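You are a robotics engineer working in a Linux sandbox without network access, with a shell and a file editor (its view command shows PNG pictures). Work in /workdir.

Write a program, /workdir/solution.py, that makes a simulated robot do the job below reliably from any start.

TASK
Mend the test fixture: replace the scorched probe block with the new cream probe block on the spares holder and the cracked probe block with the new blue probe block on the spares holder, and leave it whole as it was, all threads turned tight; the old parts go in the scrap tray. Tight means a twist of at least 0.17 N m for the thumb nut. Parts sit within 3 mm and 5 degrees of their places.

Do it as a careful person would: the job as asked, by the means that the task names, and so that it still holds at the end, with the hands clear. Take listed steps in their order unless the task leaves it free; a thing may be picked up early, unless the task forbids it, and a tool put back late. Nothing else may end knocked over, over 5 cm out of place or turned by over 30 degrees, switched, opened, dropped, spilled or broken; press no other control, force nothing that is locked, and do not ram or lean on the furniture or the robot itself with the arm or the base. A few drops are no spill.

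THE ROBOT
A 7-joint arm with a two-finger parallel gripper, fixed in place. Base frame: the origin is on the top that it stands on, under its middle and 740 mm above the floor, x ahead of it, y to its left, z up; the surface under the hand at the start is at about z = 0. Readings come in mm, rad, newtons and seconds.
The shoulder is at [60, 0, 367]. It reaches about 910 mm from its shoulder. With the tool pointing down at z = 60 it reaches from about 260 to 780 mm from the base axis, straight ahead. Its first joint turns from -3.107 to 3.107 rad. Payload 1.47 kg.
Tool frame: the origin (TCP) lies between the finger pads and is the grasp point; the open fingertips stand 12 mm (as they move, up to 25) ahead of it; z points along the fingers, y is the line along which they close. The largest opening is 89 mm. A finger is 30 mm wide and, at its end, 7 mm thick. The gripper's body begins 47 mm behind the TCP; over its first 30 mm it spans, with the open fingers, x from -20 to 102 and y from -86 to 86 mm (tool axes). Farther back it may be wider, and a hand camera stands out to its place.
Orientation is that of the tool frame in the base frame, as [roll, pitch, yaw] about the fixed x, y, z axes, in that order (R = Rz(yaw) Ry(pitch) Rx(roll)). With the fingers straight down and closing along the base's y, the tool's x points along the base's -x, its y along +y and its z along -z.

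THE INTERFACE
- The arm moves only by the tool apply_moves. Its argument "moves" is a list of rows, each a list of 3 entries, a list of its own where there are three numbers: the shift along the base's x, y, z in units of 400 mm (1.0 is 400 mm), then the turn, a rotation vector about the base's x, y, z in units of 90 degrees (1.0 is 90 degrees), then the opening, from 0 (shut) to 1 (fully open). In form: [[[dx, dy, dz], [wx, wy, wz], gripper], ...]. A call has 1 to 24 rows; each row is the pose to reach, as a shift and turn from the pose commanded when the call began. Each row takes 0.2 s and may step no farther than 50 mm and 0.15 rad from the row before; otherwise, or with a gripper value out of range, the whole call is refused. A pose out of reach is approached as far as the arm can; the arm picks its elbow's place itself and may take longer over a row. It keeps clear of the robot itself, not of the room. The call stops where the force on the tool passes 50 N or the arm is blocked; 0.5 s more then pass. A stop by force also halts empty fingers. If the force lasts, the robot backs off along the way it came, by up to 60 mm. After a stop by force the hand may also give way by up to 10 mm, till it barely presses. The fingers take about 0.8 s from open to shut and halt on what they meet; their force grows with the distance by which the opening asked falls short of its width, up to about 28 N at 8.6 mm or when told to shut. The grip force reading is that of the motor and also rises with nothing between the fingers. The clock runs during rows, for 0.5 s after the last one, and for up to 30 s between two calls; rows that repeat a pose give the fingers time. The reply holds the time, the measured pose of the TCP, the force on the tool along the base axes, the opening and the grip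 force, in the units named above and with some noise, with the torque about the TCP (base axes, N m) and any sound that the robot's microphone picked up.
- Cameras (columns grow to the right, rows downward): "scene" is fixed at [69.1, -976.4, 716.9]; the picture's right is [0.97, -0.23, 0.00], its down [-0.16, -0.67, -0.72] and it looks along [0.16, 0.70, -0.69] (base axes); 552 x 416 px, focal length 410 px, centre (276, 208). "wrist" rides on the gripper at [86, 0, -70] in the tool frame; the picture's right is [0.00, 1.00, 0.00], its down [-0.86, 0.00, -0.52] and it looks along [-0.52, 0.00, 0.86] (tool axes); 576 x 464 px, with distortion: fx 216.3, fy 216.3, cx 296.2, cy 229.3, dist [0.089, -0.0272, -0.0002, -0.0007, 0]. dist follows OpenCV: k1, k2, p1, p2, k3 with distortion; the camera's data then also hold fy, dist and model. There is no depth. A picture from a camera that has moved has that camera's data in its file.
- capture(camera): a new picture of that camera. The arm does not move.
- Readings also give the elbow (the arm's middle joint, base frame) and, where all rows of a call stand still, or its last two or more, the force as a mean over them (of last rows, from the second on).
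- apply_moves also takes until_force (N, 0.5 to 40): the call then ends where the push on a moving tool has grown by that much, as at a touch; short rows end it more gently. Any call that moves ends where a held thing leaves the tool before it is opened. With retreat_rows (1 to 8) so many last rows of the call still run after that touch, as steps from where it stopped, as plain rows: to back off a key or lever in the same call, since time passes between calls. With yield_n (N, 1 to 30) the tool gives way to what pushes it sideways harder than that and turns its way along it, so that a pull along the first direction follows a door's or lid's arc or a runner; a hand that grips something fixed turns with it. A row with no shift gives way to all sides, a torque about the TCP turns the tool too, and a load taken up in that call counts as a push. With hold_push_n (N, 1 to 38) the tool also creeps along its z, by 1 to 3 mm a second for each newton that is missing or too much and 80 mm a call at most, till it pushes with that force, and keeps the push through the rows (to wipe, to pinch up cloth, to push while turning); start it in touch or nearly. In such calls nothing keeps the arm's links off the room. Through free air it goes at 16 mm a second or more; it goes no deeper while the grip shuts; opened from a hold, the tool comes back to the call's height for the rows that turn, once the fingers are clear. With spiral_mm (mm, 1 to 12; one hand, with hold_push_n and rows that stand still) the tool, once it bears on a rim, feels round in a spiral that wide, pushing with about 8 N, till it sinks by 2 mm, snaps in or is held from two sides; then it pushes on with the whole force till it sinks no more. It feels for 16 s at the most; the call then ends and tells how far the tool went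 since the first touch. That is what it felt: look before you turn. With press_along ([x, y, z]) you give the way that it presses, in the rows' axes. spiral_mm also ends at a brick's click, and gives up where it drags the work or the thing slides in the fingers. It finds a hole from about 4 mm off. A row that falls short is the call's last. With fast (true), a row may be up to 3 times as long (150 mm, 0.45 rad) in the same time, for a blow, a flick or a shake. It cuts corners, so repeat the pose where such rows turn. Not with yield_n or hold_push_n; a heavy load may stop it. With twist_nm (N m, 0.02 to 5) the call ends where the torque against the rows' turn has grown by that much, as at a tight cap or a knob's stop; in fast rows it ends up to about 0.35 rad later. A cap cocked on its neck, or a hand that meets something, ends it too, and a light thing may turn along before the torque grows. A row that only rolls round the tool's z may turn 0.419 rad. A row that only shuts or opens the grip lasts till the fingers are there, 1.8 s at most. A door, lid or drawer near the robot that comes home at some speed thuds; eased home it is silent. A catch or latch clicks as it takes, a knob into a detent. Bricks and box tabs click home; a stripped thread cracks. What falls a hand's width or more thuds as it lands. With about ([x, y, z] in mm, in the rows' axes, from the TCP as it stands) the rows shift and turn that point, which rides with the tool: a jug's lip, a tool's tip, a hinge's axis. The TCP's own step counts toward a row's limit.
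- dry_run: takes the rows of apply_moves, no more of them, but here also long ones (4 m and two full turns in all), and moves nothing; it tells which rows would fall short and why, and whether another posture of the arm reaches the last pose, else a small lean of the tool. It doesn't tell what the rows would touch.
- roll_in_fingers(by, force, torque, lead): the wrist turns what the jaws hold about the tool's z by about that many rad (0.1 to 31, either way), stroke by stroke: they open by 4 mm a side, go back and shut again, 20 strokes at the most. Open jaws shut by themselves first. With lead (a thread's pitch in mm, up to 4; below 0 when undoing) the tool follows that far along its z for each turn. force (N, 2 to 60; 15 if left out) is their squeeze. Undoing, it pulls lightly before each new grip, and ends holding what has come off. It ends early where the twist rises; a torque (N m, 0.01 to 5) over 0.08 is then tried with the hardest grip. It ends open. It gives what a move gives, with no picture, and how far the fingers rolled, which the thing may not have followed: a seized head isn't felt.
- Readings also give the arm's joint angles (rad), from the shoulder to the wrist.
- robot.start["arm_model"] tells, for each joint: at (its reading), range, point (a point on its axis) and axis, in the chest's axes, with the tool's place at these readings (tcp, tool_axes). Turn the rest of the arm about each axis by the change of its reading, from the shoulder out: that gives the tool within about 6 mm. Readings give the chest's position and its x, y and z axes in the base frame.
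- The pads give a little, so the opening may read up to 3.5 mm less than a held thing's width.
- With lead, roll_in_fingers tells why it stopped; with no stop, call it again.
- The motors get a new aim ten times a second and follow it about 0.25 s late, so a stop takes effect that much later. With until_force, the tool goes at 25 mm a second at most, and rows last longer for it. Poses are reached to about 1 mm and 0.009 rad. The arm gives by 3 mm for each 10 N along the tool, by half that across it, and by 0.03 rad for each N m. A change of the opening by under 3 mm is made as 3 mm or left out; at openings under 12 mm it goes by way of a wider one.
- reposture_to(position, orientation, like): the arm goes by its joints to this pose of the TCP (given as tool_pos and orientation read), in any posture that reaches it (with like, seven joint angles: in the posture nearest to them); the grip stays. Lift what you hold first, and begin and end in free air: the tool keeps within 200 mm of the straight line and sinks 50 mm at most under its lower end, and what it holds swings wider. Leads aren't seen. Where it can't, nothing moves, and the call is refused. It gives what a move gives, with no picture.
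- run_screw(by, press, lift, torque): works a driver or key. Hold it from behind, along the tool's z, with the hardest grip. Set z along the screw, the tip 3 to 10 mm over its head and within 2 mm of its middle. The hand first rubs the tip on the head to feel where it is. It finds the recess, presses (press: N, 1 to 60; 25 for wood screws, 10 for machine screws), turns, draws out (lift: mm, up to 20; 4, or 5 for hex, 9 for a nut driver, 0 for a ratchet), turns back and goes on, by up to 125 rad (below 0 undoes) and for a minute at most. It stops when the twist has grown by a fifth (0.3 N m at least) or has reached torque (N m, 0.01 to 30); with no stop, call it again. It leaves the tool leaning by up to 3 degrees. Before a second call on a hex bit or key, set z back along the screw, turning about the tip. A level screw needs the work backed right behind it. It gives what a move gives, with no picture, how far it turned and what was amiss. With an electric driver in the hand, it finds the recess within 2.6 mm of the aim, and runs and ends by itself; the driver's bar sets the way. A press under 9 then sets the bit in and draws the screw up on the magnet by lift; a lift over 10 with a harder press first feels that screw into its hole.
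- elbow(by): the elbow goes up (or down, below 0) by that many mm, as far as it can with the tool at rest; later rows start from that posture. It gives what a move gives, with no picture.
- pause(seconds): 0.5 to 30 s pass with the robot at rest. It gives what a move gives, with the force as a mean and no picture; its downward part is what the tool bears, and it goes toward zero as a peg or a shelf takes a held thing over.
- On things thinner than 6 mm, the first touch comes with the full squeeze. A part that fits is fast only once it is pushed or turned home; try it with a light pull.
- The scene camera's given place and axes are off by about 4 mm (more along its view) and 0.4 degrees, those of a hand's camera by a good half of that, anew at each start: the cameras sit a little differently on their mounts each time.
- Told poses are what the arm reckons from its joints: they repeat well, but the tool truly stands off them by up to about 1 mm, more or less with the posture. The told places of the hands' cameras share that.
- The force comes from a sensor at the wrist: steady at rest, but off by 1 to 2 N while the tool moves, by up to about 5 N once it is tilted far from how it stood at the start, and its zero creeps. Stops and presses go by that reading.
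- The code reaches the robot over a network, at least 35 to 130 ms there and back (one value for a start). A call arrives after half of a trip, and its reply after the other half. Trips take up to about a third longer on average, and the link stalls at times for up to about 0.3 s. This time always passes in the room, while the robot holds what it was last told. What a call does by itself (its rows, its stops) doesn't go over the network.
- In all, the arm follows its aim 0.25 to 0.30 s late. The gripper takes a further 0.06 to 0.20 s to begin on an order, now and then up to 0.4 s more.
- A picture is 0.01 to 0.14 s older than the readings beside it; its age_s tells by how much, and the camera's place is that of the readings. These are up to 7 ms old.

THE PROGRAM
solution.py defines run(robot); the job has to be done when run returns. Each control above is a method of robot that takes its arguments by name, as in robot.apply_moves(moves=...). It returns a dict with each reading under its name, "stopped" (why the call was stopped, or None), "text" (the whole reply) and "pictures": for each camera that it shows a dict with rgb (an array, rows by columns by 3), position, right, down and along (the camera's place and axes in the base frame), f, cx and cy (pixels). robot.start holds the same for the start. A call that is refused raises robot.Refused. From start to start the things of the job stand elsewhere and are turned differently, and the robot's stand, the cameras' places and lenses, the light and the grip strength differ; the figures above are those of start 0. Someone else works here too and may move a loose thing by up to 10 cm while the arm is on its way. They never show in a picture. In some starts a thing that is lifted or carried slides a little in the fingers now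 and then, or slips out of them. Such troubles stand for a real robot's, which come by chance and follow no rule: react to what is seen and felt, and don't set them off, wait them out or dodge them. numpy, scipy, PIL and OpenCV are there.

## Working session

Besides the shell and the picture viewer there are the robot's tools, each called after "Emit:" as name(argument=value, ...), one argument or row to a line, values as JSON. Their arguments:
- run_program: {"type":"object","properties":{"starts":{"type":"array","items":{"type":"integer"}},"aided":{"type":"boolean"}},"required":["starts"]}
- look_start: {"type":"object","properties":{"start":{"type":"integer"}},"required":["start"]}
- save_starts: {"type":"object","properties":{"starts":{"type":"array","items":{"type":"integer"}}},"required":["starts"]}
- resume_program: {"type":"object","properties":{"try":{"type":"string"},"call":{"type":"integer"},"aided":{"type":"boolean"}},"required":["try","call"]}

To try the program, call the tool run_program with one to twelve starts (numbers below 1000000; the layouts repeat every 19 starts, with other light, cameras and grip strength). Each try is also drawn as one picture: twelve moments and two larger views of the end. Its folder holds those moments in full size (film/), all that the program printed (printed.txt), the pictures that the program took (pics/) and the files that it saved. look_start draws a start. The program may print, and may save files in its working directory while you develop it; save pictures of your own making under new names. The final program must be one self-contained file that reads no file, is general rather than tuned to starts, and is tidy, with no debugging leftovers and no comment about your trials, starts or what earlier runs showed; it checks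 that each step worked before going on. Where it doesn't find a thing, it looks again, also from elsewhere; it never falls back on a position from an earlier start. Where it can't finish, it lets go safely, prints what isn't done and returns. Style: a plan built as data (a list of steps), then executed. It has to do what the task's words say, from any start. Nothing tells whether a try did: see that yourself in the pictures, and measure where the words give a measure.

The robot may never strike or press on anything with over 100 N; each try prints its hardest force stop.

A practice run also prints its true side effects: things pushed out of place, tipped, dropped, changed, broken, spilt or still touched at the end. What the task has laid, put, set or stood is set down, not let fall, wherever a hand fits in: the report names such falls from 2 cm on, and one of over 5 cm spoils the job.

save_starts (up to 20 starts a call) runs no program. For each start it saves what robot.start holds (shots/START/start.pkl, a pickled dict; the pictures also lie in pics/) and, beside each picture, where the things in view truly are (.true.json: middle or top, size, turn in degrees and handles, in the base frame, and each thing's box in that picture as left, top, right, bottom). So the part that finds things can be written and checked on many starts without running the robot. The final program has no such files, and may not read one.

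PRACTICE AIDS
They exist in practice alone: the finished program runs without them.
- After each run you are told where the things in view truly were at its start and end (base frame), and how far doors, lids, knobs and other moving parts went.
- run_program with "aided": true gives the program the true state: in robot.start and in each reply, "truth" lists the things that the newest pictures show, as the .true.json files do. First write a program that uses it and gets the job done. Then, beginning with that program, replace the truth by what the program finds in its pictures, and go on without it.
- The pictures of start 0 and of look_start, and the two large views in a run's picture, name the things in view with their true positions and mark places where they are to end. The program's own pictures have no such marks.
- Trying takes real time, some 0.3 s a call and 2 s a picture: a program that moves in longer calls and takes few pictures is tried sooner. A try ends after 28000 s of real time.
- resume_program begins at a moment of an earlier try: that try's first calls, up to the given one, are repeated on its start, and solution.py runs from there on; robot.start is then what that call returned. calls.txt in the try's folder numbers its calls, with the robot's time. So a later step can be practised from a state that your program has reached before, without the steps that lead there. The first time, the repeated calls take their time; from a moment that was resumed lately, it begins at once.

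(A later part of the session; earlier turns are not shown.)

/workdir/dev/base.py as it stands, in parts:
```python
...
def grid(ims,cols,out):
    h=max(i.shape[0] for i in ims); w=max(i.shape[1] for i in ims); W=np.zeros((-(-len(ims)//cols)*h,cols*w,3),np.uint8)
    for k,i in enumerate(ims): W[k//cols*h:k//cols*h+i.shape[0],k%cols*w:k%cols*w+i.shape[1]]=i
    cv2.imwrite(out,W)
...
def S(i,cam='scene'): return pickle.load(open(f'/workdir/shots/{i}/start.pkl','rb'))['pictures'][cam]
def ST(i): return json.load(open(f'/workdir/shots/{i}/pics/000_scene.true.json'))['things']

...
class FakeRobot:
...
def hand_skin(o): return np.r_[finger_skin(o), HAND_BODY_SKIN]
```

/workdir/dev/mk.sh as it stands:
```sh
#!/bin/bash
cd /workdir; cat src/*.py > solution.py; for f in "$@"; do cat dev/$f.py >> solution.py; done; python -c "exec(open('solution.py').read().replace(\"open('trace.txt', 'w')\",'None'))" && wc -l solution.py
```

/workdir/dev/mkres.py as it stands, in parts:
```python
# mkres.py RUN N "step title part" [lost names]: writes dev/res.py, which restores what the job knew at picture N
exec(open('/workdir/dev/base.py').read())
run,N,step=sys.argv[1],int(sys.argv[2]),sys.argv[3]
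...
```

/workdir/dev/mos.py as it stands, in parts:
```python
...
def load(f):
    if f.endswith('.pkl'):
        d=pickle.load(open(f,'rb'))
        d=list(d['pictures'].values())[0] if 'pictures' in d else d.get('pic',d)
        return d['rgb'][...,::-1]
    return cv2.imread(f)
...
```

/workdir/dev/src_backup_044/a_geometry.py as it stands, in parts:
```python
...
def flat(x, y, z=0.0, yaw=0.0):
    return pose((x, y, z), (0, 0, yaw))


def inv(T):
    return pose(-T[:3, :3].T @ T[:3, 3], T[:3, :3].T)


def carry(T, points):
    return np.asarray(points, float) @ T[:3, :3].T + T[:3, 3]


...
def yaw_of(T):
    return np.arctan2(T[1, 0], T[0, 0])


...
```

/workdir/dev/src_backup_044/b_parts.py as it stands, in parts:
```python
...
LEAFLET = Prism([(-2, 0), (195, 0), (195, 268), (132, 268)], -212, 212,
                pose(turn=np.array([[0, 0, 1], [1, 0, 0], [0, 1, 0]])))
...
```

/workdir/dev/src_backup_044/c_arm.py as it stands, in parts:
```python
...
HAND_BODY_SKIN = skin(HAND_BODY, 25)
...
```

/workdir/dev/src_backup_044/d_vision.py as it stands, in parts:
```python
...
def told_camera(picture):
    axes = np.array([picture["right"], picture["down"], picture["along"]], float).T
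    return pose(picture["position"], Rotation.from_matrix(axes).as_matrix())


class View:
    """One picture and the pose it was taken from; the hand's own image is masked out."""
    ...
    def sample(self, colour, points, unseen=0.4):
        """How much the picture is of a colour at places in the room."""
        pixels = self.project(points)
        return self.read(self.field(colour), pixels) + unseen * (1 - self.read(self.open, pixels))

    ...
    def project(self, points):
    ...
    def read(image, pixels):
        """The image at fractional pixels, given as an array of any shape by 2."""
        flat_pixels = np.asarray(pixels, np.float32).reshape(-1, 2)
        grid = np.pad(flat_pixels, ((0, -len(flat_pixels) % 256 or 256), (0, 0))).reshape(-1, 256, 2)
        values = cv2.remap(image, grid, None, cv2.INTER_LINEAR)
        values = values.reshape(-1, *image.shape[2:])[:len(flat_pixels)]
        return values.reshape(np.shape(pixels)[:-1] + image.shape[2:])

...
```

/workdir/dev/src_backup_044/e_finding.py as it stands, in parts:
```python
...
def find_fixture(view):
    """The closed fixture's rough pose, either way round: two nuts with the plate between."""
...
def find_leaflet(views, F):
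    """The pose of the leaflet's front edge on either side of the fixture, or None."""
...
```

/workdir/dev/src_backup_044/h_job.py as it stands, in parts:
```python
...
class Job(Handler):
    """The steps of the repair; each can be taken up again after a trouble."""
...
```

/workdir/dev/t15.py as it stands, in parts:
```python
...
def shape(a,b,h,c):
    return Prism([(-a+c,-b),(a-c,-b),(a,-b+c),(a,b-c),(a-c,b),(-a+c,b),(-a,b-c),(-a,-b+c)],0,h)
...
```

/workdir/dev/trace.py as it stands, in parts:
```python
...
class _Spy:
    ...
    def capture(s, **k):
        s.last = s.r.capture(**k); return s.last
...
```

```bash
cd /workdir; cat src/h_job.py
```

```text
# ------------------------------------------------------------------- the job

TIGHT, TIGHT_ENOUGH = 0.28, 0.21  # N m; the lesser is for fingers that slip before the greater
SEARCH = [(0, 0), (0, 0), (1, 0), (-1, 0), (0, 1), (0, -1), (1, 1), (-1, -1), (1, -1), (-1, 1)]


def in_place(part):
    """Whether a part sits in its place in the fixture, well within what is allowed."""
    home = nearest(part.home, part.kind.spins, part.pose)
    off = swing(part.pose[:3, 2], UP) if part.kind is NUT else turn_between(part.pose, home)
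    return gap(part.pose, home) < 2 and norm(off) < np.radians(3.5)


def on_stud(nut):
    shift = (nut.pose - nut.home)[:3, 3]
    return norm(shift[:2]) < 4 and -3 < shift[2] < 14 and tilt_of(nut.pose) < 0.3


class Job(Handler):
    """The steps of the repair; each can be taken up again after a trouble."""

    def survey(self):
        """Find the fixture, the leaflet and the tray roughly; the arm steps aside if it hides them."""
        self.arm.raise_elbow()
        views = self.map_room()
        F = next((F for F in map(find_fixture, views) if F is not None), None)
        leaflet = None if F is None else find_leaflet(views[:1], F)
        tray = find_tray(views[:1])
        if leaflet is None or tray is None:
            roomy = CELLS[(self.room > 0.6 * self.room.max())]
            bearing = bearing_of(roomy[self.chance.integers(len(roomy))])
            x, y = SHOULDER + 330 * np.array([np.cos(bearing), np.sin(bearing)])
            self.arm.move(shifted(self.arm.aim, UP * max(0, 400 - self.arm.aim[2, 3])))
            self.arm.go(self.arm.legs_through([(hand_pose((x, y, 400), bearing + np.pi), 0)])[0])
            raise Trouble("not everything is in view")
        self.fixture, self.leaflet, self.tray = F, leaflet, tray

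    def measure_fixture(self):
        """Measure the fixture from four sides, and with it where the cameras truly sit."""
        rough = self.fixture
        F = find_fixture(self.look_at(carry(rough, (0, 0, PLATE_TOP)), 200))
        if F is None:
            raise Trouble("the fixture is not seen from above")
        self.parts = {"plate": Part(PLATE, "pale", F @ flat(0, 0, PLATE.seat))}
        for name, x in zip(("first nut", "second nut"), STUDS):
            self.parts[name] = Part(NUT, "red", F @ flat(x, 0, NUT.seat))
        self.fixture = F
        views = [self.look_at(carry(F, (0, 0, PLATE_TOP + 5)), 56, heading=yaw_of(F) + k * np.pi / 2)
                 for k in range(4)]
        seeds = pose_grid(F, (-4, 0, 4), (-4, 0, 4), (0, np.pi))
        F, mount, share = max((calibrate(closed_fixture(), seed, views) for seed in seeds),
                              key=lambda result: result[2])
        colours = tab_colours(F, [view.moved(mount) for view in views])
        if not self.enough(share, 0.7) or sorted(colours) != ["blue", "blue", "cream", "cream"]:
            self.fixture = rough
            raise Trouble("the fixture's edges do not fit")
        self.fixture, self.mount = F, self.mount @ mount
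        for part, (_, place) in zip(self.parts.values(), closed_fixture()[1:]):
            part.pose = part.home = F @ place
        for x, colour in zip(POCKETS, colours):
            self.parts[x] = Part(BLOCKS[colour], colour, F @ flat(x, 0, BLOCKS[colour].seat))
        for colour, kind in BLOCKS.items():
            self.parts[f"new {colour} block"] = Part(kind, colour)
        correction = F @ inv(nearest(rough, turns(2, 2), F))
        self.scene_camera, self.leaflet, self.tray = (
            correction @ T for T in (self.scene_camera, self.leaflet, self.tray))

    def locate(self, name):
        """The part of that name, found anew if it has been lost."""
        part = self.parts[name]
        if part.lost:
            self.find(part)
        return part

    def reach_nut(self, nut):
        """Put the open fingers round a nut that sits on its stud."""
        planner = Planner(self, nut)
        route = planner.route(None, planner.grasps, [(pose(nut.pose[:3, 3]), 0)], True, [], 0)
        if not route:
            raise Trouble("the nut is out of reach")
        nut.pose = route[1]
        self.reach_round(nut, route[0])

    def unscrew(self, name):
        nut = self.locate(name)
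        if self.held or not on_stud(nut):
            return
        self.reach_nut(nut)
        nut.home = pose((*nut.pose[:2, 3], NUT.seat))
        in_hand = inv(self.arm.tool) @ nut.pose
        for _ in range(20):
            stop = self.arm.stroke((*nut.home[:2, 3], self.arm.aim[2, 3]), -1, 0.6)
            nut.pose = self.arm.tool @ in_hand
            if "come off" in stop:
                self.arm.opening = 24 - PLAY
                return self.lift(nut)
            if "force" in stop:
                break
        nut.lost = True
        raise Trouble("the nut did not come off")

    def lay_aside(self, name):
        part = self.locate(name)
        fixture = [(self.fixture, prism) for prism in FIXTURE]
        if not self.held and clearance(carry(part.pose, part.kind.skin), fixture) > 15:
            return
        self.map_room()
        near = shifted(part.home, -110 * self.fixture[:3, 1])[:3, 3] * (1, 1, 0)
        targets = [(T @ spin, cost + 0.5 * turn) for turn in (0, np.pi / 2)
                   for T, cost in self.free_places(part.kind, flat(0, 0, 0, yaw_of(self.fixture) + turn), near, 65)
                   for spin in part.kind.spins]
        if not targets:
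            raise Trouble("there is no free place on the mat")
        self.set_down(self.bring(part, targets), 20)

    def look_into_pockets(self):
        F = self.fixture
        return [self.look_at(carry(F, (0, 0, 56)), 70, heading=yaw_of(F) + turn) for turn in (1, 2.1)]

    def tell_damaged(self):
        """Of each colour's blocks in the open fixture, the damaged one bears the red marks."""
        views, damaged = self.look_into_pockets(), {}
        for colour in BLOCKS:
            marks = {x: red_marks(self.parts[x].pose, views) for x in POCKETS if self.parts[x].colour == colour}
            damaged[colour] = max(marks, key=marks.get)
            if marks[damaged[colour]] < 5 + 2 * sorted(marks.values())[-2]:
                raise Trouble(f"the damaged {colour} block cannot be told from the sound one")
        for colour, name, looks in (("cream", "scorched block", "scorched"), ("blue", "cracked block", "blue")):
            old = self.parts[name] = self.parts.pop(damaged[colour])
            self.parts[f"new {colour} block"].home, old.home = old.home, None
            old.damaged, old.colour = True, looks

    def see_tray(self):
        """Look where the tray stands now, and what lies in it."""
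        inside = [part for part in self.parts.values()
                  if part is not self.held and part.pose is not None and self.in_tray(part)]
        rough = find_tray([self.look("scene")])
        spot = carry(self.tray if rough is None else rough, 20 * UP)
        views = [self.look_at(spot, 130, aside=50)]
        views.append(self.look_at(spot, 130, views, aside=50))
        tray = find_tray(views, [spot])
        if tray is None:
            raise Trouble("the tray is not to be seen")
        self.tray = tray
        for part in inside:
            if part.lost or not any(self.stays(part, view) for view in views):
                part.pose = shifted(tray, 15 * UP)
                self.find(part)

    def in_tray(self, part):
        return bool(np.all(np.abs(carry(inv(self.tray), part.pose[:3, 3])) < (55, 45, 45)))

    def scrap(self, name):
        block = self.locate(name)
        if not self.held:
            self.see_tray()
            if self.in_tray(block):
                return
        target = self.bring(block, self.places_in_tray(block))
        tray, share = refit_tray(self.tray, [self.hover(target, 50)])
        if share < 0.3 or gap(tray, self.tray) > 5:
            self.see_tray()
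            raise Trouble("the tray has moved")
        self.set_down(target, 40)

    def places_in_tray(self, block):
        """Poses on the tray's floor; those upright and square in one of its halves cost least."""
        things, places = self.things(block), []
        for rest, x, y, yaw in itertools.product(QUARTERS, (-40, -25, 0, 25, 40), (-20, 0, 20),
                                                 np.arange(12) * np.pi / 6):
            T = self.tray @ block.kind.resting(flat(0, 0, 0, yaw) @ rest, x, y, TRAY_FLOOR)
            room = clearance(carry(T, block.kind.shape.skin), things)
            if room > 5:
                off = norm([abs(x) - 25, y]) / 40 + 0.5 * abs(np.sin(yaw))
                places.append((T, 0.5 * tilt_of(rest) + off - min(room, 12) / 10))
        return places

    def insert(self, target, entry, step, depth):
        """Lower the held part over a rim so high above its target, trying round in steps till it sinks."""
        for offset in SEARCH:
            aim = target @ pose((*step * np.array(offset), 0))
            self.hover(aim, entry + 5)
            if self.lower(aim, entry - 6, 4, 3) and (depth is None or self.lower(aim, -depth, 10, 6)):
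                return
            self.arm.move(shifted(aim, (entry + 5) * UP) @ inv(self.in_hand), step=4)
        self.put_away()
        raise Trouble("the part does not go into its place")

    def seat(self, name):
        """Lower a block into its pocket or the plate over its studs, and let go."""
        part = self.locate(name)
        if self.held is not part and in_place(part):
            return
        entry, step = (STUD_TOP - PLATE_TOP + 8, 0.8) if part.kind is PLATE else (RIM_TOP - DECK_TOP, 1.5)
        target = self.bring(part, [(part.home @ spin, k * 3) for k, spin in enumerate(part.kind.spins)])
        self.insert(target, entry, step, 3)
        self.release(target)
        if not in_place(part):
            part.lost = True
            raise Trouble("the part does not sit in its place")

    def check_blocks(self):
        names = [name for name, part in self.parts.items() if part.kind in BLOCKS.values() and part.home is not None]
        for name in names:
            self.seat(name)
        view = self.look_into_pockets()[-1]
        for name in names:
            self.confirm(self.parts[name], view)
            self.seat(name)

    def put_plate_back(self):
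        """Before each try with the plate, see that all blocks sit in their pockets."""
        plate = self.locate("plate")
        if self.held is not plate and not self.over_fixture(plate.pose[:3, 3]):
            self.check_blocks()
        self.seat("plate")

    def start_nut(self, nut):
        """Set a nut over the end of its stud, and leave the fingers open round it."""
        target = self.bring(nut, [(nut.home @ spin, 0) for spin in NUT.spins], square=True)
        self.insert(target, STUD_TOP - PLATE_TOP, 1.2, None)
        self.held = None
        self.arm.set_opening(24 + PLAY)

    def screw_on(self, name):
        nut = self.locate(name)
        if not self.held and on_stud(nut):
            self.reach_nut(nut)
        else:
            self.start_nut(nut)
        nut.lost, stops = True, []
        lowest = PLATE_TOP + tip_depth(24) + 2
        while len(stops) < 20 and sum("rose to the torque" in stop for stop in stops) < 2:
            place = (*nut.home[:2, 3], np.clip(self.arm.aim[2, 3], lowest, lowest + 8))
            stops.append(self.arm.stroke(place, 1, TIGHT if len(stops) < 14 else TIGHT_ENOUGH))
            if "hold nothing" in stops[-1]:
                break
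        self.arm.opening = 24 + PLAY
        self.arm.move(backed(self.arm.aim, APPROACH), step=8)
        if "rose to the torque" not in stops[-1]:
            raise Trouble("the nut did not come tight")
        nut.pose, nut.lost = nut.home, False
        self.confirm(nut, self.look(), ON_STUD)
        if not in_place(nut):
            self.unscrew(name)
            raise Trouble("the nut came tight above its seat")

    def stand_clear(self):
        if self.fixture is not None:
            self.look_at(carry(self.fixture, (0, -60, 0)), 280)

    def recover(self):
        """After a trouble: get the hand out of harm's way, and note a part that has slipped out."""
        arm = self.arm
        arm.call("pause", seconds=1)
        if self.note_slip() or not self.held and arm.opening < arm.width - 2:
            arm.set_opening(arm.width + PLAY)
        if arm.aim[2, 3] < 140:
            arm.follow(arm.line_to(shifted(arm.aim, 30 * UP), 4), until_force=15)
            arm.call("pause", seconds=1)
            self.note_slip()
        self.straighten_arm()

    def let_go_here(self):
        """Lower what is held straight down till it rests on something, and let go."""
        drop = self.held.kind.lowest(self.arm.tool @ self.in_hand) + 5
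        self.arm.feel(shifted(self.arm.aim, -drop * UP), 4, 0)
        self.release(None)

    def give_up(self):
        """Set down what is held, by whichever way works, and withdraw."""
        for way in (self.recover, self.put_away, self.let_go_here, self.stand_clear):
            try:
                self.note_slip()
                if self.held or way in (self.recover, self.stand_clear):
                    way()
            except (Trouble, self.robot.Refused) as trouble:
                print(f"Trouble while withdrawing: {trouble}")


PLAN = [
    ("look over the bench", Job.survey),
    ("measure the fixture", Job.measure_fixture),
    ("find the new cream block", Job.locate, "new cream block"),
    ("find the new blue block", Job.locate, "new blue block"),
    ("unscrew the first thumb nut", Job.unscrew, "first nut"),
    ("lay the first thumb nut aside", Job.lay_aside, "first nut"),
    ("unscrew the second thumb nut", Job.unscrew, "second nut"),
    ("lay the second thumb nut aside", Job.lay_aside, "second nut"),
    ("lay the guide plate aside", Job.lay_aside, "plate"),
    ("tell the damaged blocks from the sound ones", Job.tell_damaged),
    ("put the scorched block in the scrap tray", Job.scrap, "scorched block"),
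    ("fit the new cream block", Job.seat, "new cream block"),
    ("put the cracked block in the scrap tray", Job.scrap, "cracked block"),
    ("fit the new blue block", Job.seat, "new blue block"),
    ("put the guide plate back", Job.put_plate_back),
    ("screw the first thumb nut tight", Job.screw_on, "first nut"),
    ("screw the second thumb nut tight", Job.screw_on, "second nut"),
    ("check that the scorched block lies in the tray", Job.scrap, "scorched block"),
    ("check that the cracked block lies in the tray", Job.scrap, "cracked block"),
    ("take the hand away", Job.stand_clear),
]
ATTEMPTS = 12


def carry_out(job, title, step, *arguments):
    """Try a step till it works, ever less choosily; a try after a trouble begins with a recovery."""
    for attempt in range(ATTEMPTS):
        job.variety = 0.4 * max(0, attempt - 1)
        if attempt % 3 == 0:
            job.arm.missed.clear()
        try:
            if attempt:
                job.recover()
            step(job, *arguments)
        except (Trouble, job.robot.Refused) as trouble:
            print(f"Trouble ({title}): {trouble}")
        else:
            print(f"Done: {title}")
            return True
    return False


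def run(robot):
    job = Job(robot)
    for index, entry in enumerate(PLAN):
        if not carry_out(job, *entry):
            job.give_up()
            print("Not done: " + "; ".join(title for title, *_ in PLAN[index:]))
            return
    print("The fixture is mended.")
```

```bash
cd /workdir; python - <<'E'
import json,glob,cv2,numpy as np
ims=[]
for n in (243,248,252,257,264,266,270,275,283,288,292,297):
    f=f'runs/046_start1006/pics/{n}_wrist'
    j=json.load(open(f+'.json'))
    if n==243: print(j.keys())
    print(n,{k:np.round(j[k],2).tolist() for k in j if k in('position','along','clock','time')})
    im=cv2.resize(cv2.imread(f+'.png'),None,fx=.6,fy=.6,interpolation=cv2.INTER_AREA); cv2.putText(im,str(n),(5,20),0,.6,(255,0,255),2); ims.append(im)
cv2.imwrite('pics/a.png',np.vstack([np.hstack(ims[i:i+4]) for i in (0,4,8)]))
E
dev/mk.sh trace; cp solution.py /tmp/trace_solution.py
```

```text
dict_keys(['position', 'right', 'down', 'along', 'f', 'cx', 'cy', 'fy', 'dist', 'model', 'age_s'])
243 {'position': [310.3, -484.9, 206.3], 'along': [-0.0, 0.02, -1.0]}
248 {'position': [310.3, -503.0, 201.9], 'along': [-0.0, 0.02, -1.0]}
252 {'position': [309.9, -767.5, 195.8], 'along': [-0.0, 0.02, -1.0]}
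257 {'position': [310.2, -767.7, 186.2], 'along': [-0.0, 0.02, -1.0]}
264 {'position': [311.1, -751.1, 176.1], 'along': [0.0, 0.02, -1.0]}
266 {'position': [311.0, -751.1, 176.0], 'along': [0.0, 0.02, -1.0]}
270 {'position': [290.3, -322.4, 139.7], 'along': [0.4, 0.33, -0.86]}
275 {'position': [289.4, -320.6, 130.8], 'along': [0.41, 0.32, -0.86]}
283 {'position': [655.0, -59.7, 227.0], 'along': [-0.5, -0.0, -0.86]}
288 {'position': [651.4, -79.1, 222.2], 'along': [-0.47, 0.09, -0.88]}
292 {'position': [585.5, -190.8, 124.2], 'along': [0.0, 0.52, -0.85]}
297 {'position': [586.0, -189.7, 139.7], 'along': [-0.0, 0.51, -0.86]}
1918 solution.py
```

View /workdir/pics/a.png

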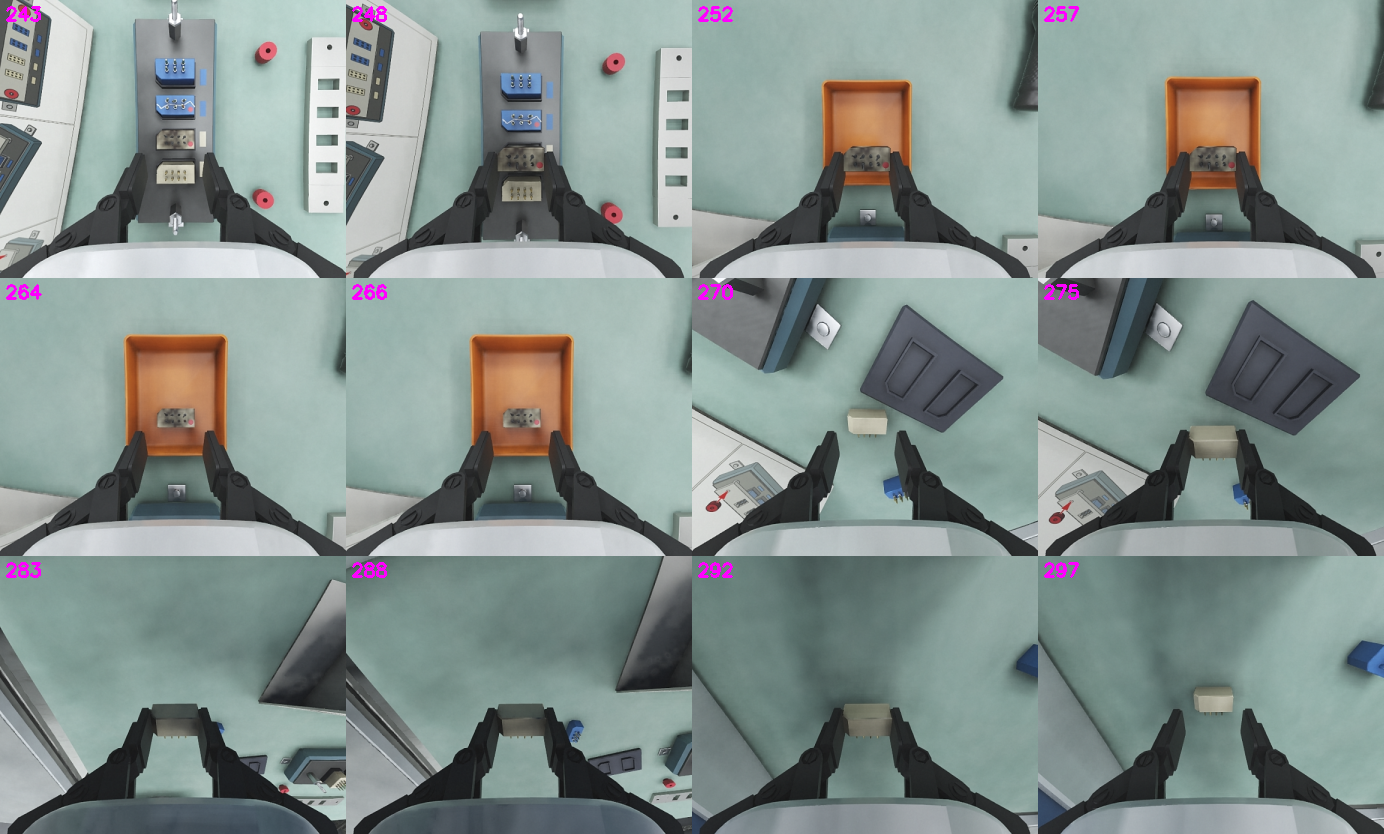

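Emit:
run_program(
  starts=[1006],
  aided=true,
)

```text
start 1006: the program ran to its end; ended at 1294 s after 480 calls; force stops 0; side effects: none; picture: runs/047_start1006/film.png
truly, at the start (base frame, mm): cream probe block middle [310.0, -440.0, 51.0], turned -90.0 degrees; cream probe block middle [361.0, -265.0, 11.0], turned 61.0 degrees; blue probe block middle [425.0, -147.0, 17.0], turned -110.0 degrees; blue probe block middle [310.0, -560.0, 51.0], turned -90.0 degrees; guide plate middle [310.0, -500.0, 60.0], turned -90.0 degrees; thumb nut middle [310.0, -388.0, 72.0], turned -90.0 degrees; thumb nut middle [310.0, -612.0, 72.0], turned -90.0 degrees; scorched probe block middle [310.0, -480.0, 51.0], turned -90.0 degrees; cracked probe block middle [310.0, -520.0, 51.0], turned -90.0 degrees; scrap top [310.0, -770.0, 4.0], turned -90.0 degrees; spares holder middle [284.0, -246.0, 6.0], turned -80.0 degrees; leaflet middle [559.0, -451.0, 133.0], turned -100.0 degrees
truly, at the end (base frame, mm): cream probe block middle [310.0, -440.0, 51.0], turned -90.0 degrees; cream probe block middle [310.0, -480.0, 51.0], turned -90.0 degrees; blue probe block middle [310.0, -520.0, 51.0], turned -90.0 degrees; blue probe block middle [310.0, -560.0, 51.0], turned -90.0 degrees; guide plate middle [310.0, -501.0, 60.0], turned -90.0 degrees; thumb nut middle [310.0, -388.0, 72.0], turned -77.0 degrees; thumb nut middle [310.0, -612.0, 72.0], turned -114.0 degrees; scorched probe block middle [310.0, -797.0, 21.0], turned -90.0 degrees; cracked probe block middle [310.0, -746.0, 21.0], turned -90.0 degrees; scrap top [310.0, -770.0, 4.0], turned -90.0 degrees; scrap tray middle [310.0, -770.0, 18.0], turned -90.0 degrees; leaflet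 middle [559.0, -451.0, 133.0], turned -100.0 degrees; spares holder middle [284.0, -246.0, 6.0], turned -80.0 degrees
Trouble (put the scorched block in the scrap tray): the part has slid too far in the fingers
The fixture is mended.
clock 1293.8 pictures 89
```

```bash
cd /workdir; cat > solution.py <<'E'
def run(robot):
    s=robot.start
    for k in s:
        if k not in('pictures','arm_model','truth'): print(k,s[k])
    robot.capture(camera='scene'); robot.capture(camera='wrist')
E
```

```text
(no output)
```

Emit:
resume_program(
  try="046_start1006",
  call=241,
  aided=true,
)

```text
start 1006: the program ran to its end; ended at 661 s after 2 calls; force stops 1, the hardest at 50 N; side effects: tf block1 is still touched; picture: runs/048_start1006/film.png
truly, at the start (base frame, mm): cream probe block middle [310.0, -440.0, 51.0], turned -90.0 degrees; cream probe block middle [361.0, -265.0, 11.0], turned 61.0 degrees; blue probe block middle [425.0, -147.0, 17.0], turned -110.0 degrees; blue probe block middle [310.0, -560.0, 51.0], turned -90.0 degrees; guide plate middle [310.0, -500.0, 60.0], turned -90.0 degrees; thumb nut middle [310.0, -388.0, 72.0], turned -90.0 degrees; thumb nut middle [310.0, -612.0, 72.0], turned -90.0 degrees; scorched probe block middle [310.0, -480.0, 51.0], turned -90.0 degrees; cracked probe block middle [310.0, -520.0, 51.0], turned -90.0 degrees; scrap top [310.0, -770.0, 4.0], turned -90.0 degrees; spares holder middle [284.0, -246.0, 6.0], turned -80.0 degrees; leaflet middle [559.0, -451.0, 133.0], turned -100.0 degrees
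truly, at the end (base frame, mm): cream probe block middle [310.0, -440.0, 51.0], turned -90.0 degrees; cream probe block middle [565.0, -60.0, 132.0], turned 170.0 degrees; blue probe block middle [425.0, -147.0, 17.0], turned -110.0 degrees; blue probe block middle [310.0, -560.0, 51.0], turned -90.0 degrees; guide plate middle [91.0, -497.0, 4.0], turned -90.0 degrees; thumb nut middle [182.0, -391.0, 8.0], turned -81.0 degrees; thumb nut middle [181.0, -602.0, 8.0], turned -110.0 degrees; scorched probe block middle [310.0, -747.0, 21.0], turned -90.0 degrees; cracked probe block middle [310.0, -520.0, 51.0], turned -90.0 degrees; scrap top [310.0, -770.0, 4.0], turned -90.0 degrees; spares holder middle [284.0, -246.0, 6.0], turned -80.0 degrees; leaflet middle [559.0, -451.0, 133.0], turned -100.0 degrees
stopped stopped in row 4: the force on the tool passed its limit at 50 N (the readings are from after the stop); the commanded pose is now the measured one
text clock: 660.6
tool_pos: [569.8, -60.4, 154.4]
orientation: [3.139, -0.016, -0.002]
contact_force: [-0.9, -0.8, -0.9]
moment: [0.09, -0.08, 0.01]
gripper_width: 43.9
grasp_force: 25.1
joint angles: [-0.117, 0.386, -0.002, 2.08, -0.002, 0.66, -0.115]
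elbow: [218.0, -17.8, 618.8]
joints allow a turn about the tool's z of: [3.84, -3.665]
chest position: [-0.0, 0.1, 366.9]
chest axes: [[1.0, 0.0, 0.0], [0.0, 1.0, 0.0], [0.0, 0.0, 1.0]]
stops so far: 1, the hardest at 50 N
stopped in row 4: the force on the tool passed its limit at 50 N (the readings are from after the stop); the commanded pose is now the measured one
clock 660.6
tool_pos [569.8, -60.4, 154.4]
orientation [3.139, -0.016, -0.002]
contact_force [-0.9, -0.8, -0.9]
moment [0.09, -0.08, 0.01]
gripper_width 43.9
grasp_force 25.1
joint angles [-0.117, 0.386, -0.002, 2.08, -0.002, 0.66, -0.115]
elbow [218.0, -17.8, 618.8]
joints allow a turn about the tool's z of [3.84, -3.665]
chest position [-0.0, 0.1, 366.9]
chest axes [[1.0, 0.0, 0.0], [0.0, 1.0, 0.0], [0.0, 0.0, 1.0]]
stops so far 1, the hardest at 50 N
stopped in row 4 the force on the tool passed its limit at 50 N (the readings are from after the stop); the commanded pose is now the measured one
```

Emit:
resume_program(
  try="046_start1006",
  call=240,
  aided=true,
)

```text
start 1006: the program ran to its end; ended at 660 s after 2 calls; force stops 0; side effects: tf block1 is still touched; picture: runs/049_start1006/film.png
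truly, at the start (base frame, mm): cream probe block middle [310.0, -440.0, 51.0], turned -90.0 degrees; cream probe block middle [361.0, -265.0, 11.0], turned 61.0 degrees; blue probe block middle [425.0, -147.0, 17.0], turned -110.0 degrees; blue probe block middle [310.0, -560.0, 51.0], turned -90.0 degrees; guide plate middle [310.0, -500.0, 60.0], turned -90.0 degrees; thumb nut middle [310.0, -388.0, 72.0], turned -90.0 degrees; thumb nut middle [310.0, -612.0, 72.0], turned -90.0 degrees; scorched probe block middle [310.0, -480.0, 51.0], turned -90.0 degrees; cracked probe block middle [310.0, -520.0, 51.0], turned -90.0 degrees; scrap top [310.0, -770.0, 4.0], turned -90.0 degrees; spares holder middle [284.0, -246.0, 6.0], turned -80.0 degrees; leaflet middle [559.0, -451.0, 133.0], turned -100.0 degrees
truly, at the end (base frame, mm): cream probe block middle [310.0, -440.0, 51.0], turned -90.0 degrees; cream probe block middle [565.0, -60.0, 157.0], turned 128.0 degrees; blue probe block middle [425.0, -147.0, 17.0], turned -110.0 degrees; blue probe block middle [310.0, -560.0, 51.0], turned -90.0 degrees; guide plate middle [91.0, -497.0, 4.0], turned -90.0 degrees; thumb nut middle [182.0, -391.0, 8.0], turned -81.0 degrees; thumb nut middle [181.0, -602.0, 8.0], turned -110.0 degrees; scorched probe block middle [310.0, -747.0, 21.0], turned -90.0 degrees; cracked probe block middle [310.0, -520.0, 51.0], turned -90.0 degrees; scrap top [310.0, -770.0, 4.0], turned -90.0 degrees; spares holder middle [284.0, -246.0, 6.0], turned -80.0 degrees; leaflet middle [559.0, -451.0, 133.0], turned -100.0 degrees
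stopped None
text clock: 659.4
tool_pos: [569.7, -60.3, 179.1]
orientation: [3.14, 0.0, -0.003]
contact_force: [-0.2, -0.5, -0.8]
moment: [0.08, -0.04, 0.0]
gripper_width: 43.9
grasp_force: 25.1
joint angles: [-0.113, 0.344, -0.003, 2.054, 0.0, 0.744, -0.113]
elbow: [207.0, -16.8, 624.8]
chest position: [-0.0, 0.1, 366.9]
chest axes: [[1.0, 0.0, 0.0], [0.0, 1.0, 0.0], [0.0, 0.0, 1.0]]
clock 659.4
tool_pos [569.7, -60.3, 179.1]
orientation [3.14, 0.0, -0.003]
contact_force [-0.2, -0.5, -0.8]
moment [0.08, -0.04, 0.0]
gripper_width 43.9
grasp_force 25.1
joint angles [-0.113, 0.344, -0.003, 2.054, 0.0, 0.744, -0.113]
elbow [207.0, -16.8, 624.8]
chest position [-0.0, 0.1, 366.9]
chest axes [[1.0, 0.0, 0.0], [0.0, 1.0, 0.0], [0.0, 0.0, 1.0]]
```

Emit:
resume_program(
  try="046_start1006",
  call=246,
  aided=true,
)

```text
start 1006: the program ran to its end; ended at 666 s after 2 calls; force stops 2, the hardest at 50 N; side effects: tf block1 is still touched; picture: runs/050_start1006/film.png
truly, at the start (base frame, mm): cream probe block middle [310.0, -440.0, 51.0], turned -90.0 degrees; cream probe block middle [361.0, -265.0, 11.0], turned 61.0 degrees; blue probe block middle [425.0, -147.0, 17.0], turned -110.0 degrees; blue probe block middle [310.0, -560.0, 51.0], turned -90.0 degrees; guide plate middle [310.0, -500.0, 60.0], turned -90.0 degrees; thumb nut middle [310.0, -388.0, 72.0], turned -90.0 degrees; thumb nut middle [310.0, -612.0, 72.0], turned -90.0 degrees; scorched probe block middle [310.0, -480.0, 51.0], turned -90.0 degrees; cracked probe block middle [310.0, -520.0, 51.0], turned -90.0 degrees; scrap top [310.0, -770.0, 4.0], turned -90.0 degrees; spares holder middle [284.0, -246.0, 6.0], turned -80.0 degrees; leaflet middle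 [559.0, -451.0, 133.0], turned -100.0 degrees
truly, at the end (base frame, mm): cream probe block middle [310.0, -440.0, 51.0], turned -90.0 degrees; cream probe block middle [568.0, -62.0, 125.0], turned 169.0 degrees; blue probe block middle [425.0, -147.0, 17.0], turned -110.0 degrees; blue probe block middle [310.0, -560.0, 51.0], turned -90.0 degrees; guide plate middle [91.0, -497.0, 4.0], turned -90.0 degrees; thumb nut middle [182.0, -391.0, 8.0], turned -81.0 degrees; thumb nut middle [181.0, -602.0, 8.0], turned -110.0 degrees; scorched probe block middle [310.0, -747.0, 21.0], turned -90.0 degrees; cracked probe block middle [310.0, -520.0, 51.0], turned -90.0 degrees; scrap top [310.0, -770.0, 4.0], turned -90.0 degrees; spares holder middle [284.0, -246.0, 6.0], turned -80.0 degrees; leaflet middle [559.0, -451.0, 133.0], turned -100.0 degrees
stopped stopped in row 4: the force on the tool passed its limit at 50 N (the readings are from after the stop); the commanded pose is now the measured one
text clock: 665.5
tool_pos: [569.7, -65.9, 146.0]
orientation: [-3.136, -0.054, -0.216]
contact_force: [2.3, -1.3, -0.5]
moment: [0.12, 0.08, 0.01]
gripper_width: 43.9
grasp_force: 25.1
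joint angles: [-0.089, 0.387, -0.04, 2.121, 0.028, 0.579, 0.068]
elbow: [218.0, -15.8, 617.8]
joints allow a turn about the tool's z of: [3.665, -3.84]
chest position: [-0.0, 0.1, 366.9]
chest axes: [[1.0, 0.0, -0.0001], [0.0, 1.0, 0.0], [0.0001, 0.0, 1.0]]
stops so far: 2, the hardest at 50 N
stopped in row 4: the force on the tool passed its limit at 50 N (the readings are from after the stop); the commanded pose is now the measured one
clock 665.5
tool_pos [569.7, -65.9, 146.0]
orientation [-3.136, -0.054, -0.216]
contact_force [2.3, -1.3, -0.5]
moment [0.12, 0.08, 0.01]
gripper_width 43.9
grasp_force 25.1
joint angles [-0.089, 0.387, -0.04, 2.121, 0.028, 0.579, 0.068]
elbow [218.0, -15.8, 617.8]
joints allow a turn about the tool's z of [3.665, -3.84]
chest position [-0.0, 0.1, 366.9]
chest axes [[1.0, 0.0, -0.0001], [0.0, 1.0, 0.0], [0.0001, 0.0, 1.0]]
stops so far 2, the hardest at 50 N
stopped in row 4 the force on the tool passed its limit at 50 N (the readings are from after the stop); the commanded pose is now the measured one
```

```bash
cd /workdir; dev/mk.sh; ls runs | tail -5
```

```text
1847 solution.py
046_start1012
047_start1006
048_start1006
049_start1006
050_start1006
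```

```bash
cd /workdir; ls runs/048_start1006/pics runs/049_start1006/pics | tail -22; python - <<'E'
import cv2,glob,numpy as np
a=[cv2.imread(sorted(glob.glob(f'runs/{r}_start1006/pics/*scene.png'))[-1]) for r in('049','048','050')]
b=[cv2.resize(i[:220,120:420],None,fx=1.5,fy=1.5,interpolation=cv2.INTER_CUBIC) for i in a]
top=np.hstack(b); s=cv2.imread('runs/046_start1006/pics/000_scene.png'); w=cv2.imread('runs/046_start1006/pics/000_wrist.png')
bot=np.zeros((464,top.shape[1],3),np.uint8); bot[:416,:552]=s; bot[:,552:552+576]=w
cv2.imwrite('pics/a.png',np.vstack([top,bot]))
E
```

```text
runs/048_start1006/pics:
283_scene.json
283_scene.png
284_wrist.json
284_wrist.png

runs/049_start1006/pics:
282_scene.json
282_scene.png
283_wrist.json
283_wrist.png
```

View /workdir/pics/a.png

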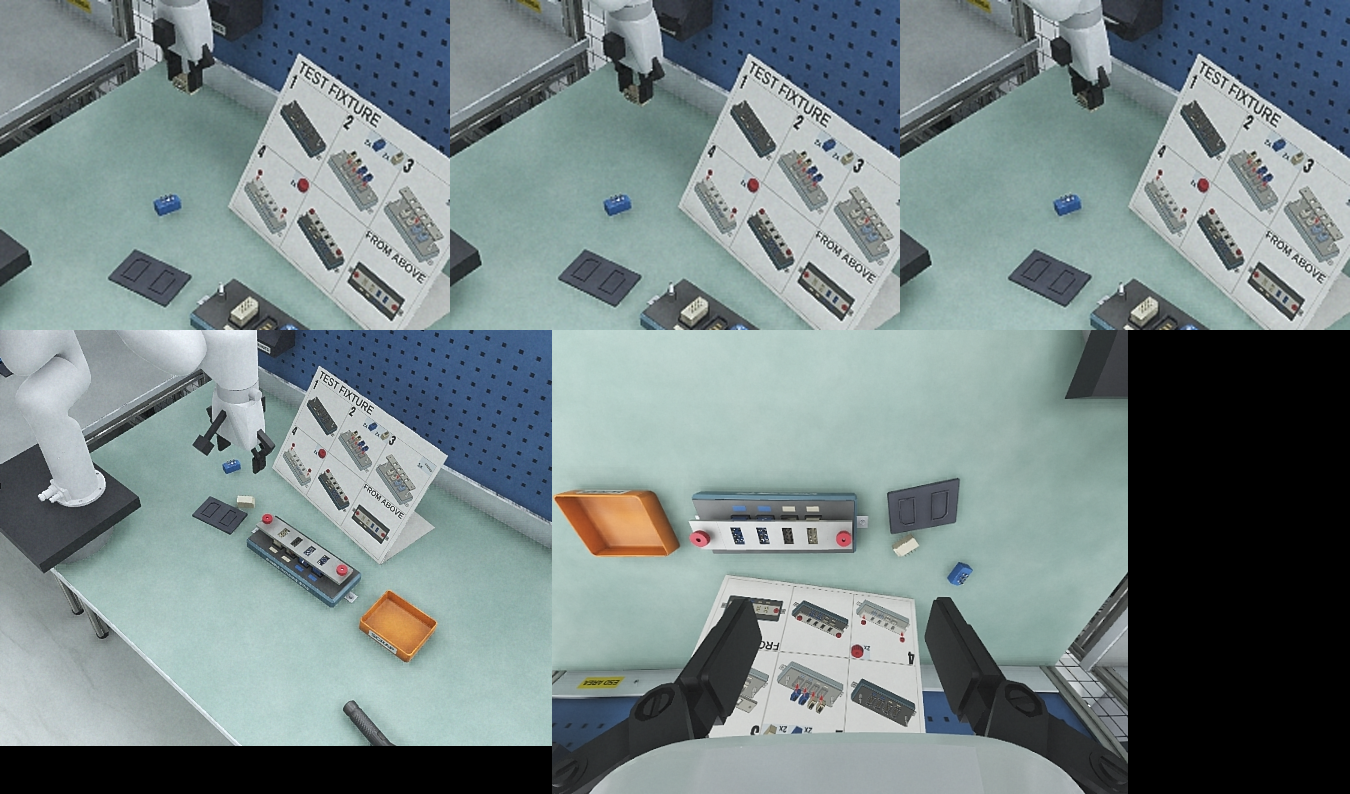

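```bash
cd /workdir; cat > dev/t30.py <<'E'
exec(open('/workdir/dev/base.py').read())
ims=[]
for i in range(19):
    p=S(i); v=View(p,told_camera(p)); F=find_fixture(v)
    th={t['name']:t for t in ST(i)}
    if F is None: print(i,'no fixture'); continue
    g=th.get('guide plate'); 
    if g: F=flat(*g['centre'][:2],0,np.radians(g['yaw']))
    Lf=find_leaflet([v],F)
    far=None if Lf is None else max(carry(inv(F)@Lf,LEAFLET.corners)[:,1],key=abs)
    xs,ys=np.meshgrid(np.arange(-700,700,4),np.arange(600,-500,-4)); P=carry(F,np.stack([xs,ys,0*xs],-1))
    uv=v.project(P).astype(np.float32); im=cv2.remap(p['rgb'],uv[...,0],uv[...,1],cv2.INTER_LINEAR)[...,::-1].copy()
    m=v.sample('mat',P,unseen=0)>0.5; rows=m.sum(1); edge=ys[np.argmax(rows>12),0]
    print(i,F[:2,3],round(np.degrees(yaw_of(F))),'robot in F',inv(F)[:2,3],'leaflet far',None if far is None else round(far),'mid',None if Lf is None else (inv(F)@Lf)[:2,3],'mat edge',edge)
    cv2.putText(im,str(i),(5,20),0,.6,(255,0,255),2)
    ims.append(cv2.resize(p['rgb'][...,::-1],None,fx=.5,fy=.5,interpolation=cv2.INTER_AREA)); cv2.putText(ims[-1],str(i),(5,20),0,.6,(255,0,255),2)
grid(ims,5,'/workdir/pics/a.png')
print(LEAFLET.corners)
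E
python dev/t30.py
```

```text
0 [ 260. -350.] -90 robot in F [-350. -260.] leaflet far 345 mid [-37.87 102.48] mat edge 484
1 [190. 500.] 90 robot in F [-500.  190.] leaflet far 403 mid [ -9.92 187.26] mat edge 580
2 [431.   7.] -45 robot in F [-299.81 -309.71] leaflet far 392 mid [109.38 191.39] mat edge 488
3 [400. 310.] 0 robot in F [-400. -310.] leaflet far 407 mid [ 97.33 185.91] mat edge 524
4 [190. 500.] 90 robot in F [-500.  190.] leaflet far 439 mid [ 45.79 189.35] mat edge 536
5 [467. -28.] -45 robot in F [-350.02 -310.42] leaflet far 433 mid [172.56 181.68] mat edge 476
6 [ 431. -346.] -45 robot in F [-549.42  -60.1 ] leaflet far 394 mid [-95.14 184.09] mat edge 520
7 [190. 500.] 90 robot in F [-500.  190.] leaflet far 399 mid [-33.41 152.92] mat edge 492
8 [ 290. -417.] -45 robot in F [-499.92   89.8 ] leaflet far 427 mid [ 48.57 203.16] mat edge 516
9 [537. -99.] -45 robot in F [-449.72 -309.71] leaflet far 325 mid [109.17 112.47] mat edge 536
10 [ 260. -400.] -90 robot in F [-400. -260.] leaflet far 414 mid [ 19.2  205.47] mat edge 524
11 [417. 290.] 45 robot in F [-499.92   89.8 ] leaflet far 362 mid [ 61.82 128.07] mat edge 568
12 [ 310. -400.] -90 robot in F [-400. -310.] leaflet far 436 mid [ 52.18 232.66] mat edge 500
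13 [ 290. -417.] -45 robot in F [-499.92   89.8 ] leaflet far 405 mid [-92.57 182.08] mat edge 548
14 [450. 260.] 0 robot in F [-450. -260.] leaflet far 387 mid [ 56.61 191.06] mat edge 488
15 [ 260. -450.] -90 robot in F [-450. -260.] leaflet far 358 mid [ 43.77 150.95] mat edge 504
16 [450. 260.] 0 robot in F [-450. -260.] leaflet far 359 mid [ 57.46 143.72] mat edge 564
17 [ 310. -400.] -90 robot in F [-400. -310.] leaflet far 423 mid [ 84.34 215.04] mat edge 576
18 [ 310. -500.] -90 robot in F [-500. -310.] leaflet far 409 mid [-59.75 180.87] mat edge 520
[[-212.   -2.    0.]
 [-212.  195.    0.]
 [-212.  195.  268.]
 [-212.  132.  268.]
 [ 212.   -2.    0.]
 [ 212.  195.    0.]
 [ 212.  195.  268.]
 [ 212.  132.  268.]]
```

View /workdir/pics/a.png

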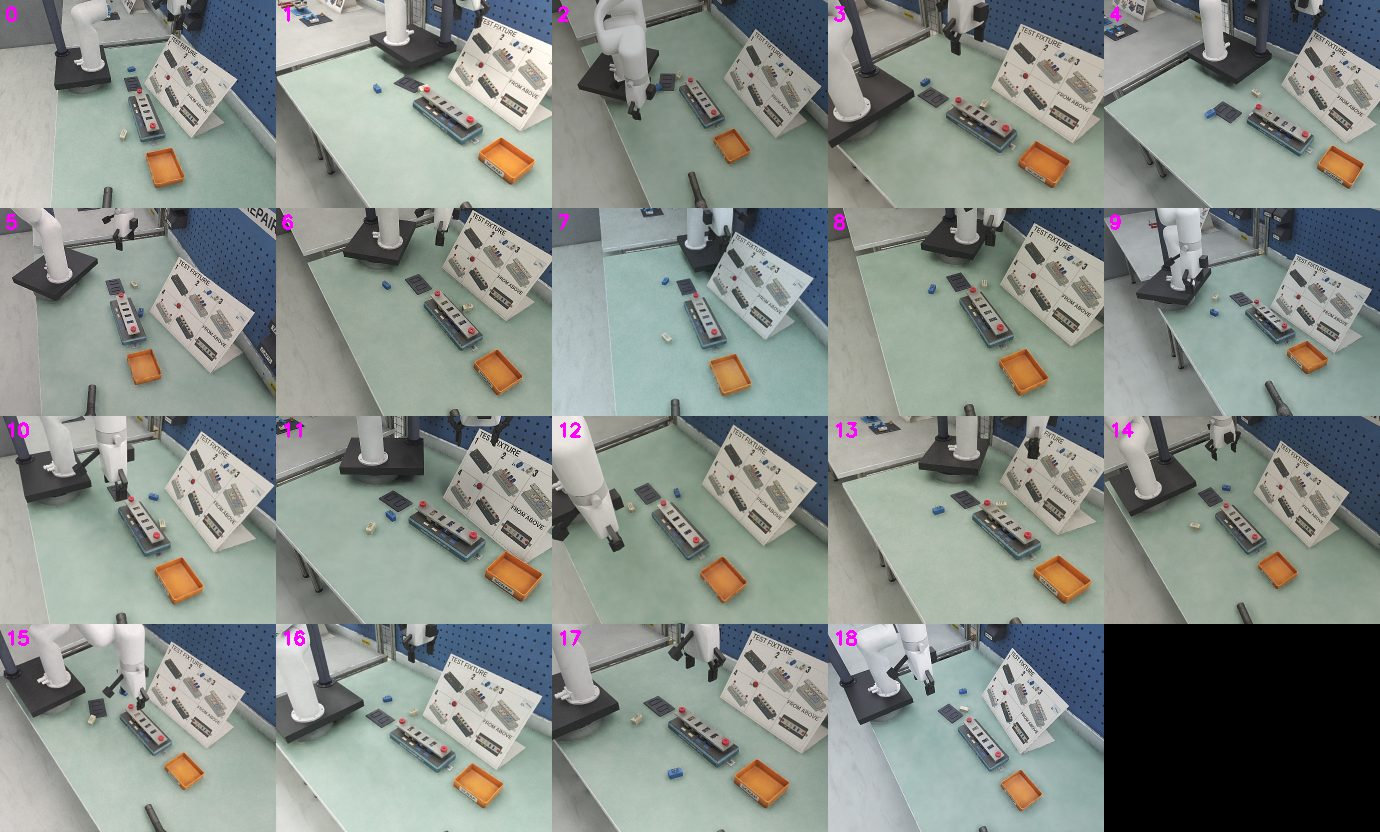

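```bash
cd /workdir; cat > dev/t31.py <<'E'
exec(open('/workdir/dev/base.py').read())
for i in range(19):
    j=Job(FakeRobot(i)); g={t['name']:t for t in ST(i)}['guide plate']; F=flat(*g['centre'][:2],0,np.radians(g['yaw']))
    P=carry(inv(F)@j.arm.tool,hand_skin(89)); k=P[:,1].argmax(); print(i,'start hand ymax',P[k], 'zmin',P[:,2].min().round())
out=[]
for d in sorted(glob.glob('/workdir/runs/0[34]*_start*')):
    best=(0,)
    for f in glob.glob(d+'/v*.pkl'):
        r=pickle.load(open(f,'rb'))
        if r['fixture'] is None or len(r['parts'])<5: continue
        P=carry(inv(r['fixture'])@r['tool'],HAND_BODY_SKIN); k=P[:,1].argmax()
        if P[k,1]>best[0]: best=(round(P[k,1]),P[k].round(),f[-8:],r['held'])
    if best[0]>300: print(d[-14:],best)
    out.append(best[0])
print(np.sort(out))
E
python dev/t31.py
```

```text
0 start hand ymax [-247.15  257.24  513.16] zmin 336.0
1 start hand ymax [-77.   277.11 412.99] zmin 296.0
2 start hand ymax [  54.08 -233.47  377.65] zmin 265.0
3 start hand ymax [-39.16  35.99 472.31] zmin 360.0
4 start hand ymax [-110.82  436.91  422.09] zmin 305.0
5 start hand ymax [-230.05  120.8   359.95] zmin 301.0
6 start hand ymax [-248.64  141.52  323.85] zmin 264.0
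7 start hand ymax [-108.76  170.45  387.59] zmin 328.0
8 start hand ymax [-102.86  123.86  384.14] zmin 325.0
9 start hand ymax [ -82.2  -255.92  403.96] zmin 292.0
10 start hand ymax [ 33.4  -50.38 381.12] zmin 274.0
11 start hand ymax [-22.94 146.96 456.29] zmin 339.0
12 start hand ymax [  46.62 -186.56  465.18] zmin 288.0
13 start hand ymax [-59.22 173.13 351.64] zmin 292.0
14 start hand ymax [-217.    143.36  345.97] zmin 286.0
15 start hand ymax [ 86.3  -34.48 439.12] zmin 332.0
16 start hand ymax [-140.85  195.29  370.84] zmin 311.0
17 start hand ymax [ 31.12  54.52 393.41] zmin 286.0
18 start hand ymax [-121.19  -96.22  517.97] zmin 341.0
ns/035_start61 (374, array([-203.,  374.,  183.]), 'v066.pkl', [])
ns/037_start71 (345, array([-386.,  345.,  282.]), 'v091.pkl', ['first nut'])
ns/037_start72 (354, array([-468.,  354.,   75.]), 'v091.pkl', [])
ns/037_start75 (376, array([-522.,  376.,  160.]), 'v107.pkl', ['new blue block'])
ns/037_start78 (375, array([-169.,  375.,  209.]), 'v159.pkl', [])
ns/037_start79 (309, array([-23., 309., 297.]), 'v094.pkl', [])
ns/038_start78 (361, array([-414.,  361.,  131.]), 'v024.pkl', ['new blue block'])
ns/043_start81 (395, array([-327.,  395.,  302.]), 'v081.pkl', [])
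ns/043_start88 (361, array([-313.,  361.,  281.]), 'v081.pkl', ['first nut'])
ns/044_start90 (325, array([-412.,  325.,  166.]), 'v071.pkl', ['new cream block'])
ns/044_start94 (370, array([-625.,  370.,  296.]), 'v058.pkl', [])
/047_start1006 (373, array([-463.,  373.,  171.]), 'v052.pkl', [])
[  0   0   0   0   0   0   0   0   0   0   0   0   0   0   0   0   0  26 103 106 108 126 133 137 148 150 158 160 164 168 169 169 187 195 197 202 202 203 206 207 211 215
 217 218 218 219 220 222 234 237 240 250 251 256 257 265 273 298 309 325 345 354 361 361 370 373 374 375 376 395]
```

```bash
cd /workdir; cat > dev/t32.py <<'E'
exec(open('/workdir/dev/base.py').read())
# rectify scene pictures onto the vertical plane y = Y of the fixture frame
Y=float(sys.argv[1]); ims=[]
for i in (9,5,2,14,0,16):
    p=S(i); v=View(p,told_camera(p)); g={t['name']:t for t in ST(i)}['guide plate']; F=flat(*g['centre'][:2],0,np.radians(g['yaw']))
    xs,zs=np.meshgrid(np.arange(-900,700,2.5),np.arange(600,-50,-2.5)); P=carry(F,np.stack([xs,0*xs+Y,zs],-1))
    uv=v.project(P).astype(np.float32); im=cv2.remap(p['rgb'],uv[...,0],uv[...,1],cv2.INTER_CUBIC)[...,::-1].copy()
    im=(255*(im/255.)**0.6).astype(np.uint8)
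    for x in range(-800,700,200): cv2.line(im,(int((x+900)/2.5),0),(int((x+900)/2.5),260),(0,255,255),1); cv2.putText(im,str(x),(int((x+900)/2.5),255),0,.4,(0,255,255),1)
    for z in range(0,600,100): cv2.line(im,(0,int((600-z)/2.5)),(640,int((600-z)/2.5)),(0,255,255),1); cv2.putText(im,str(z),(0,int((600-z)/2.5)),0,.4,(0,255,255),1)
    cv2.putText(im,str(i),(5,20),0,.6,(255,0,255),2); ims.append(im)
grid(ims,2,'/workdir/pics/a.png')
E
python dev/t32.py 365
```

```text
(no output)
```

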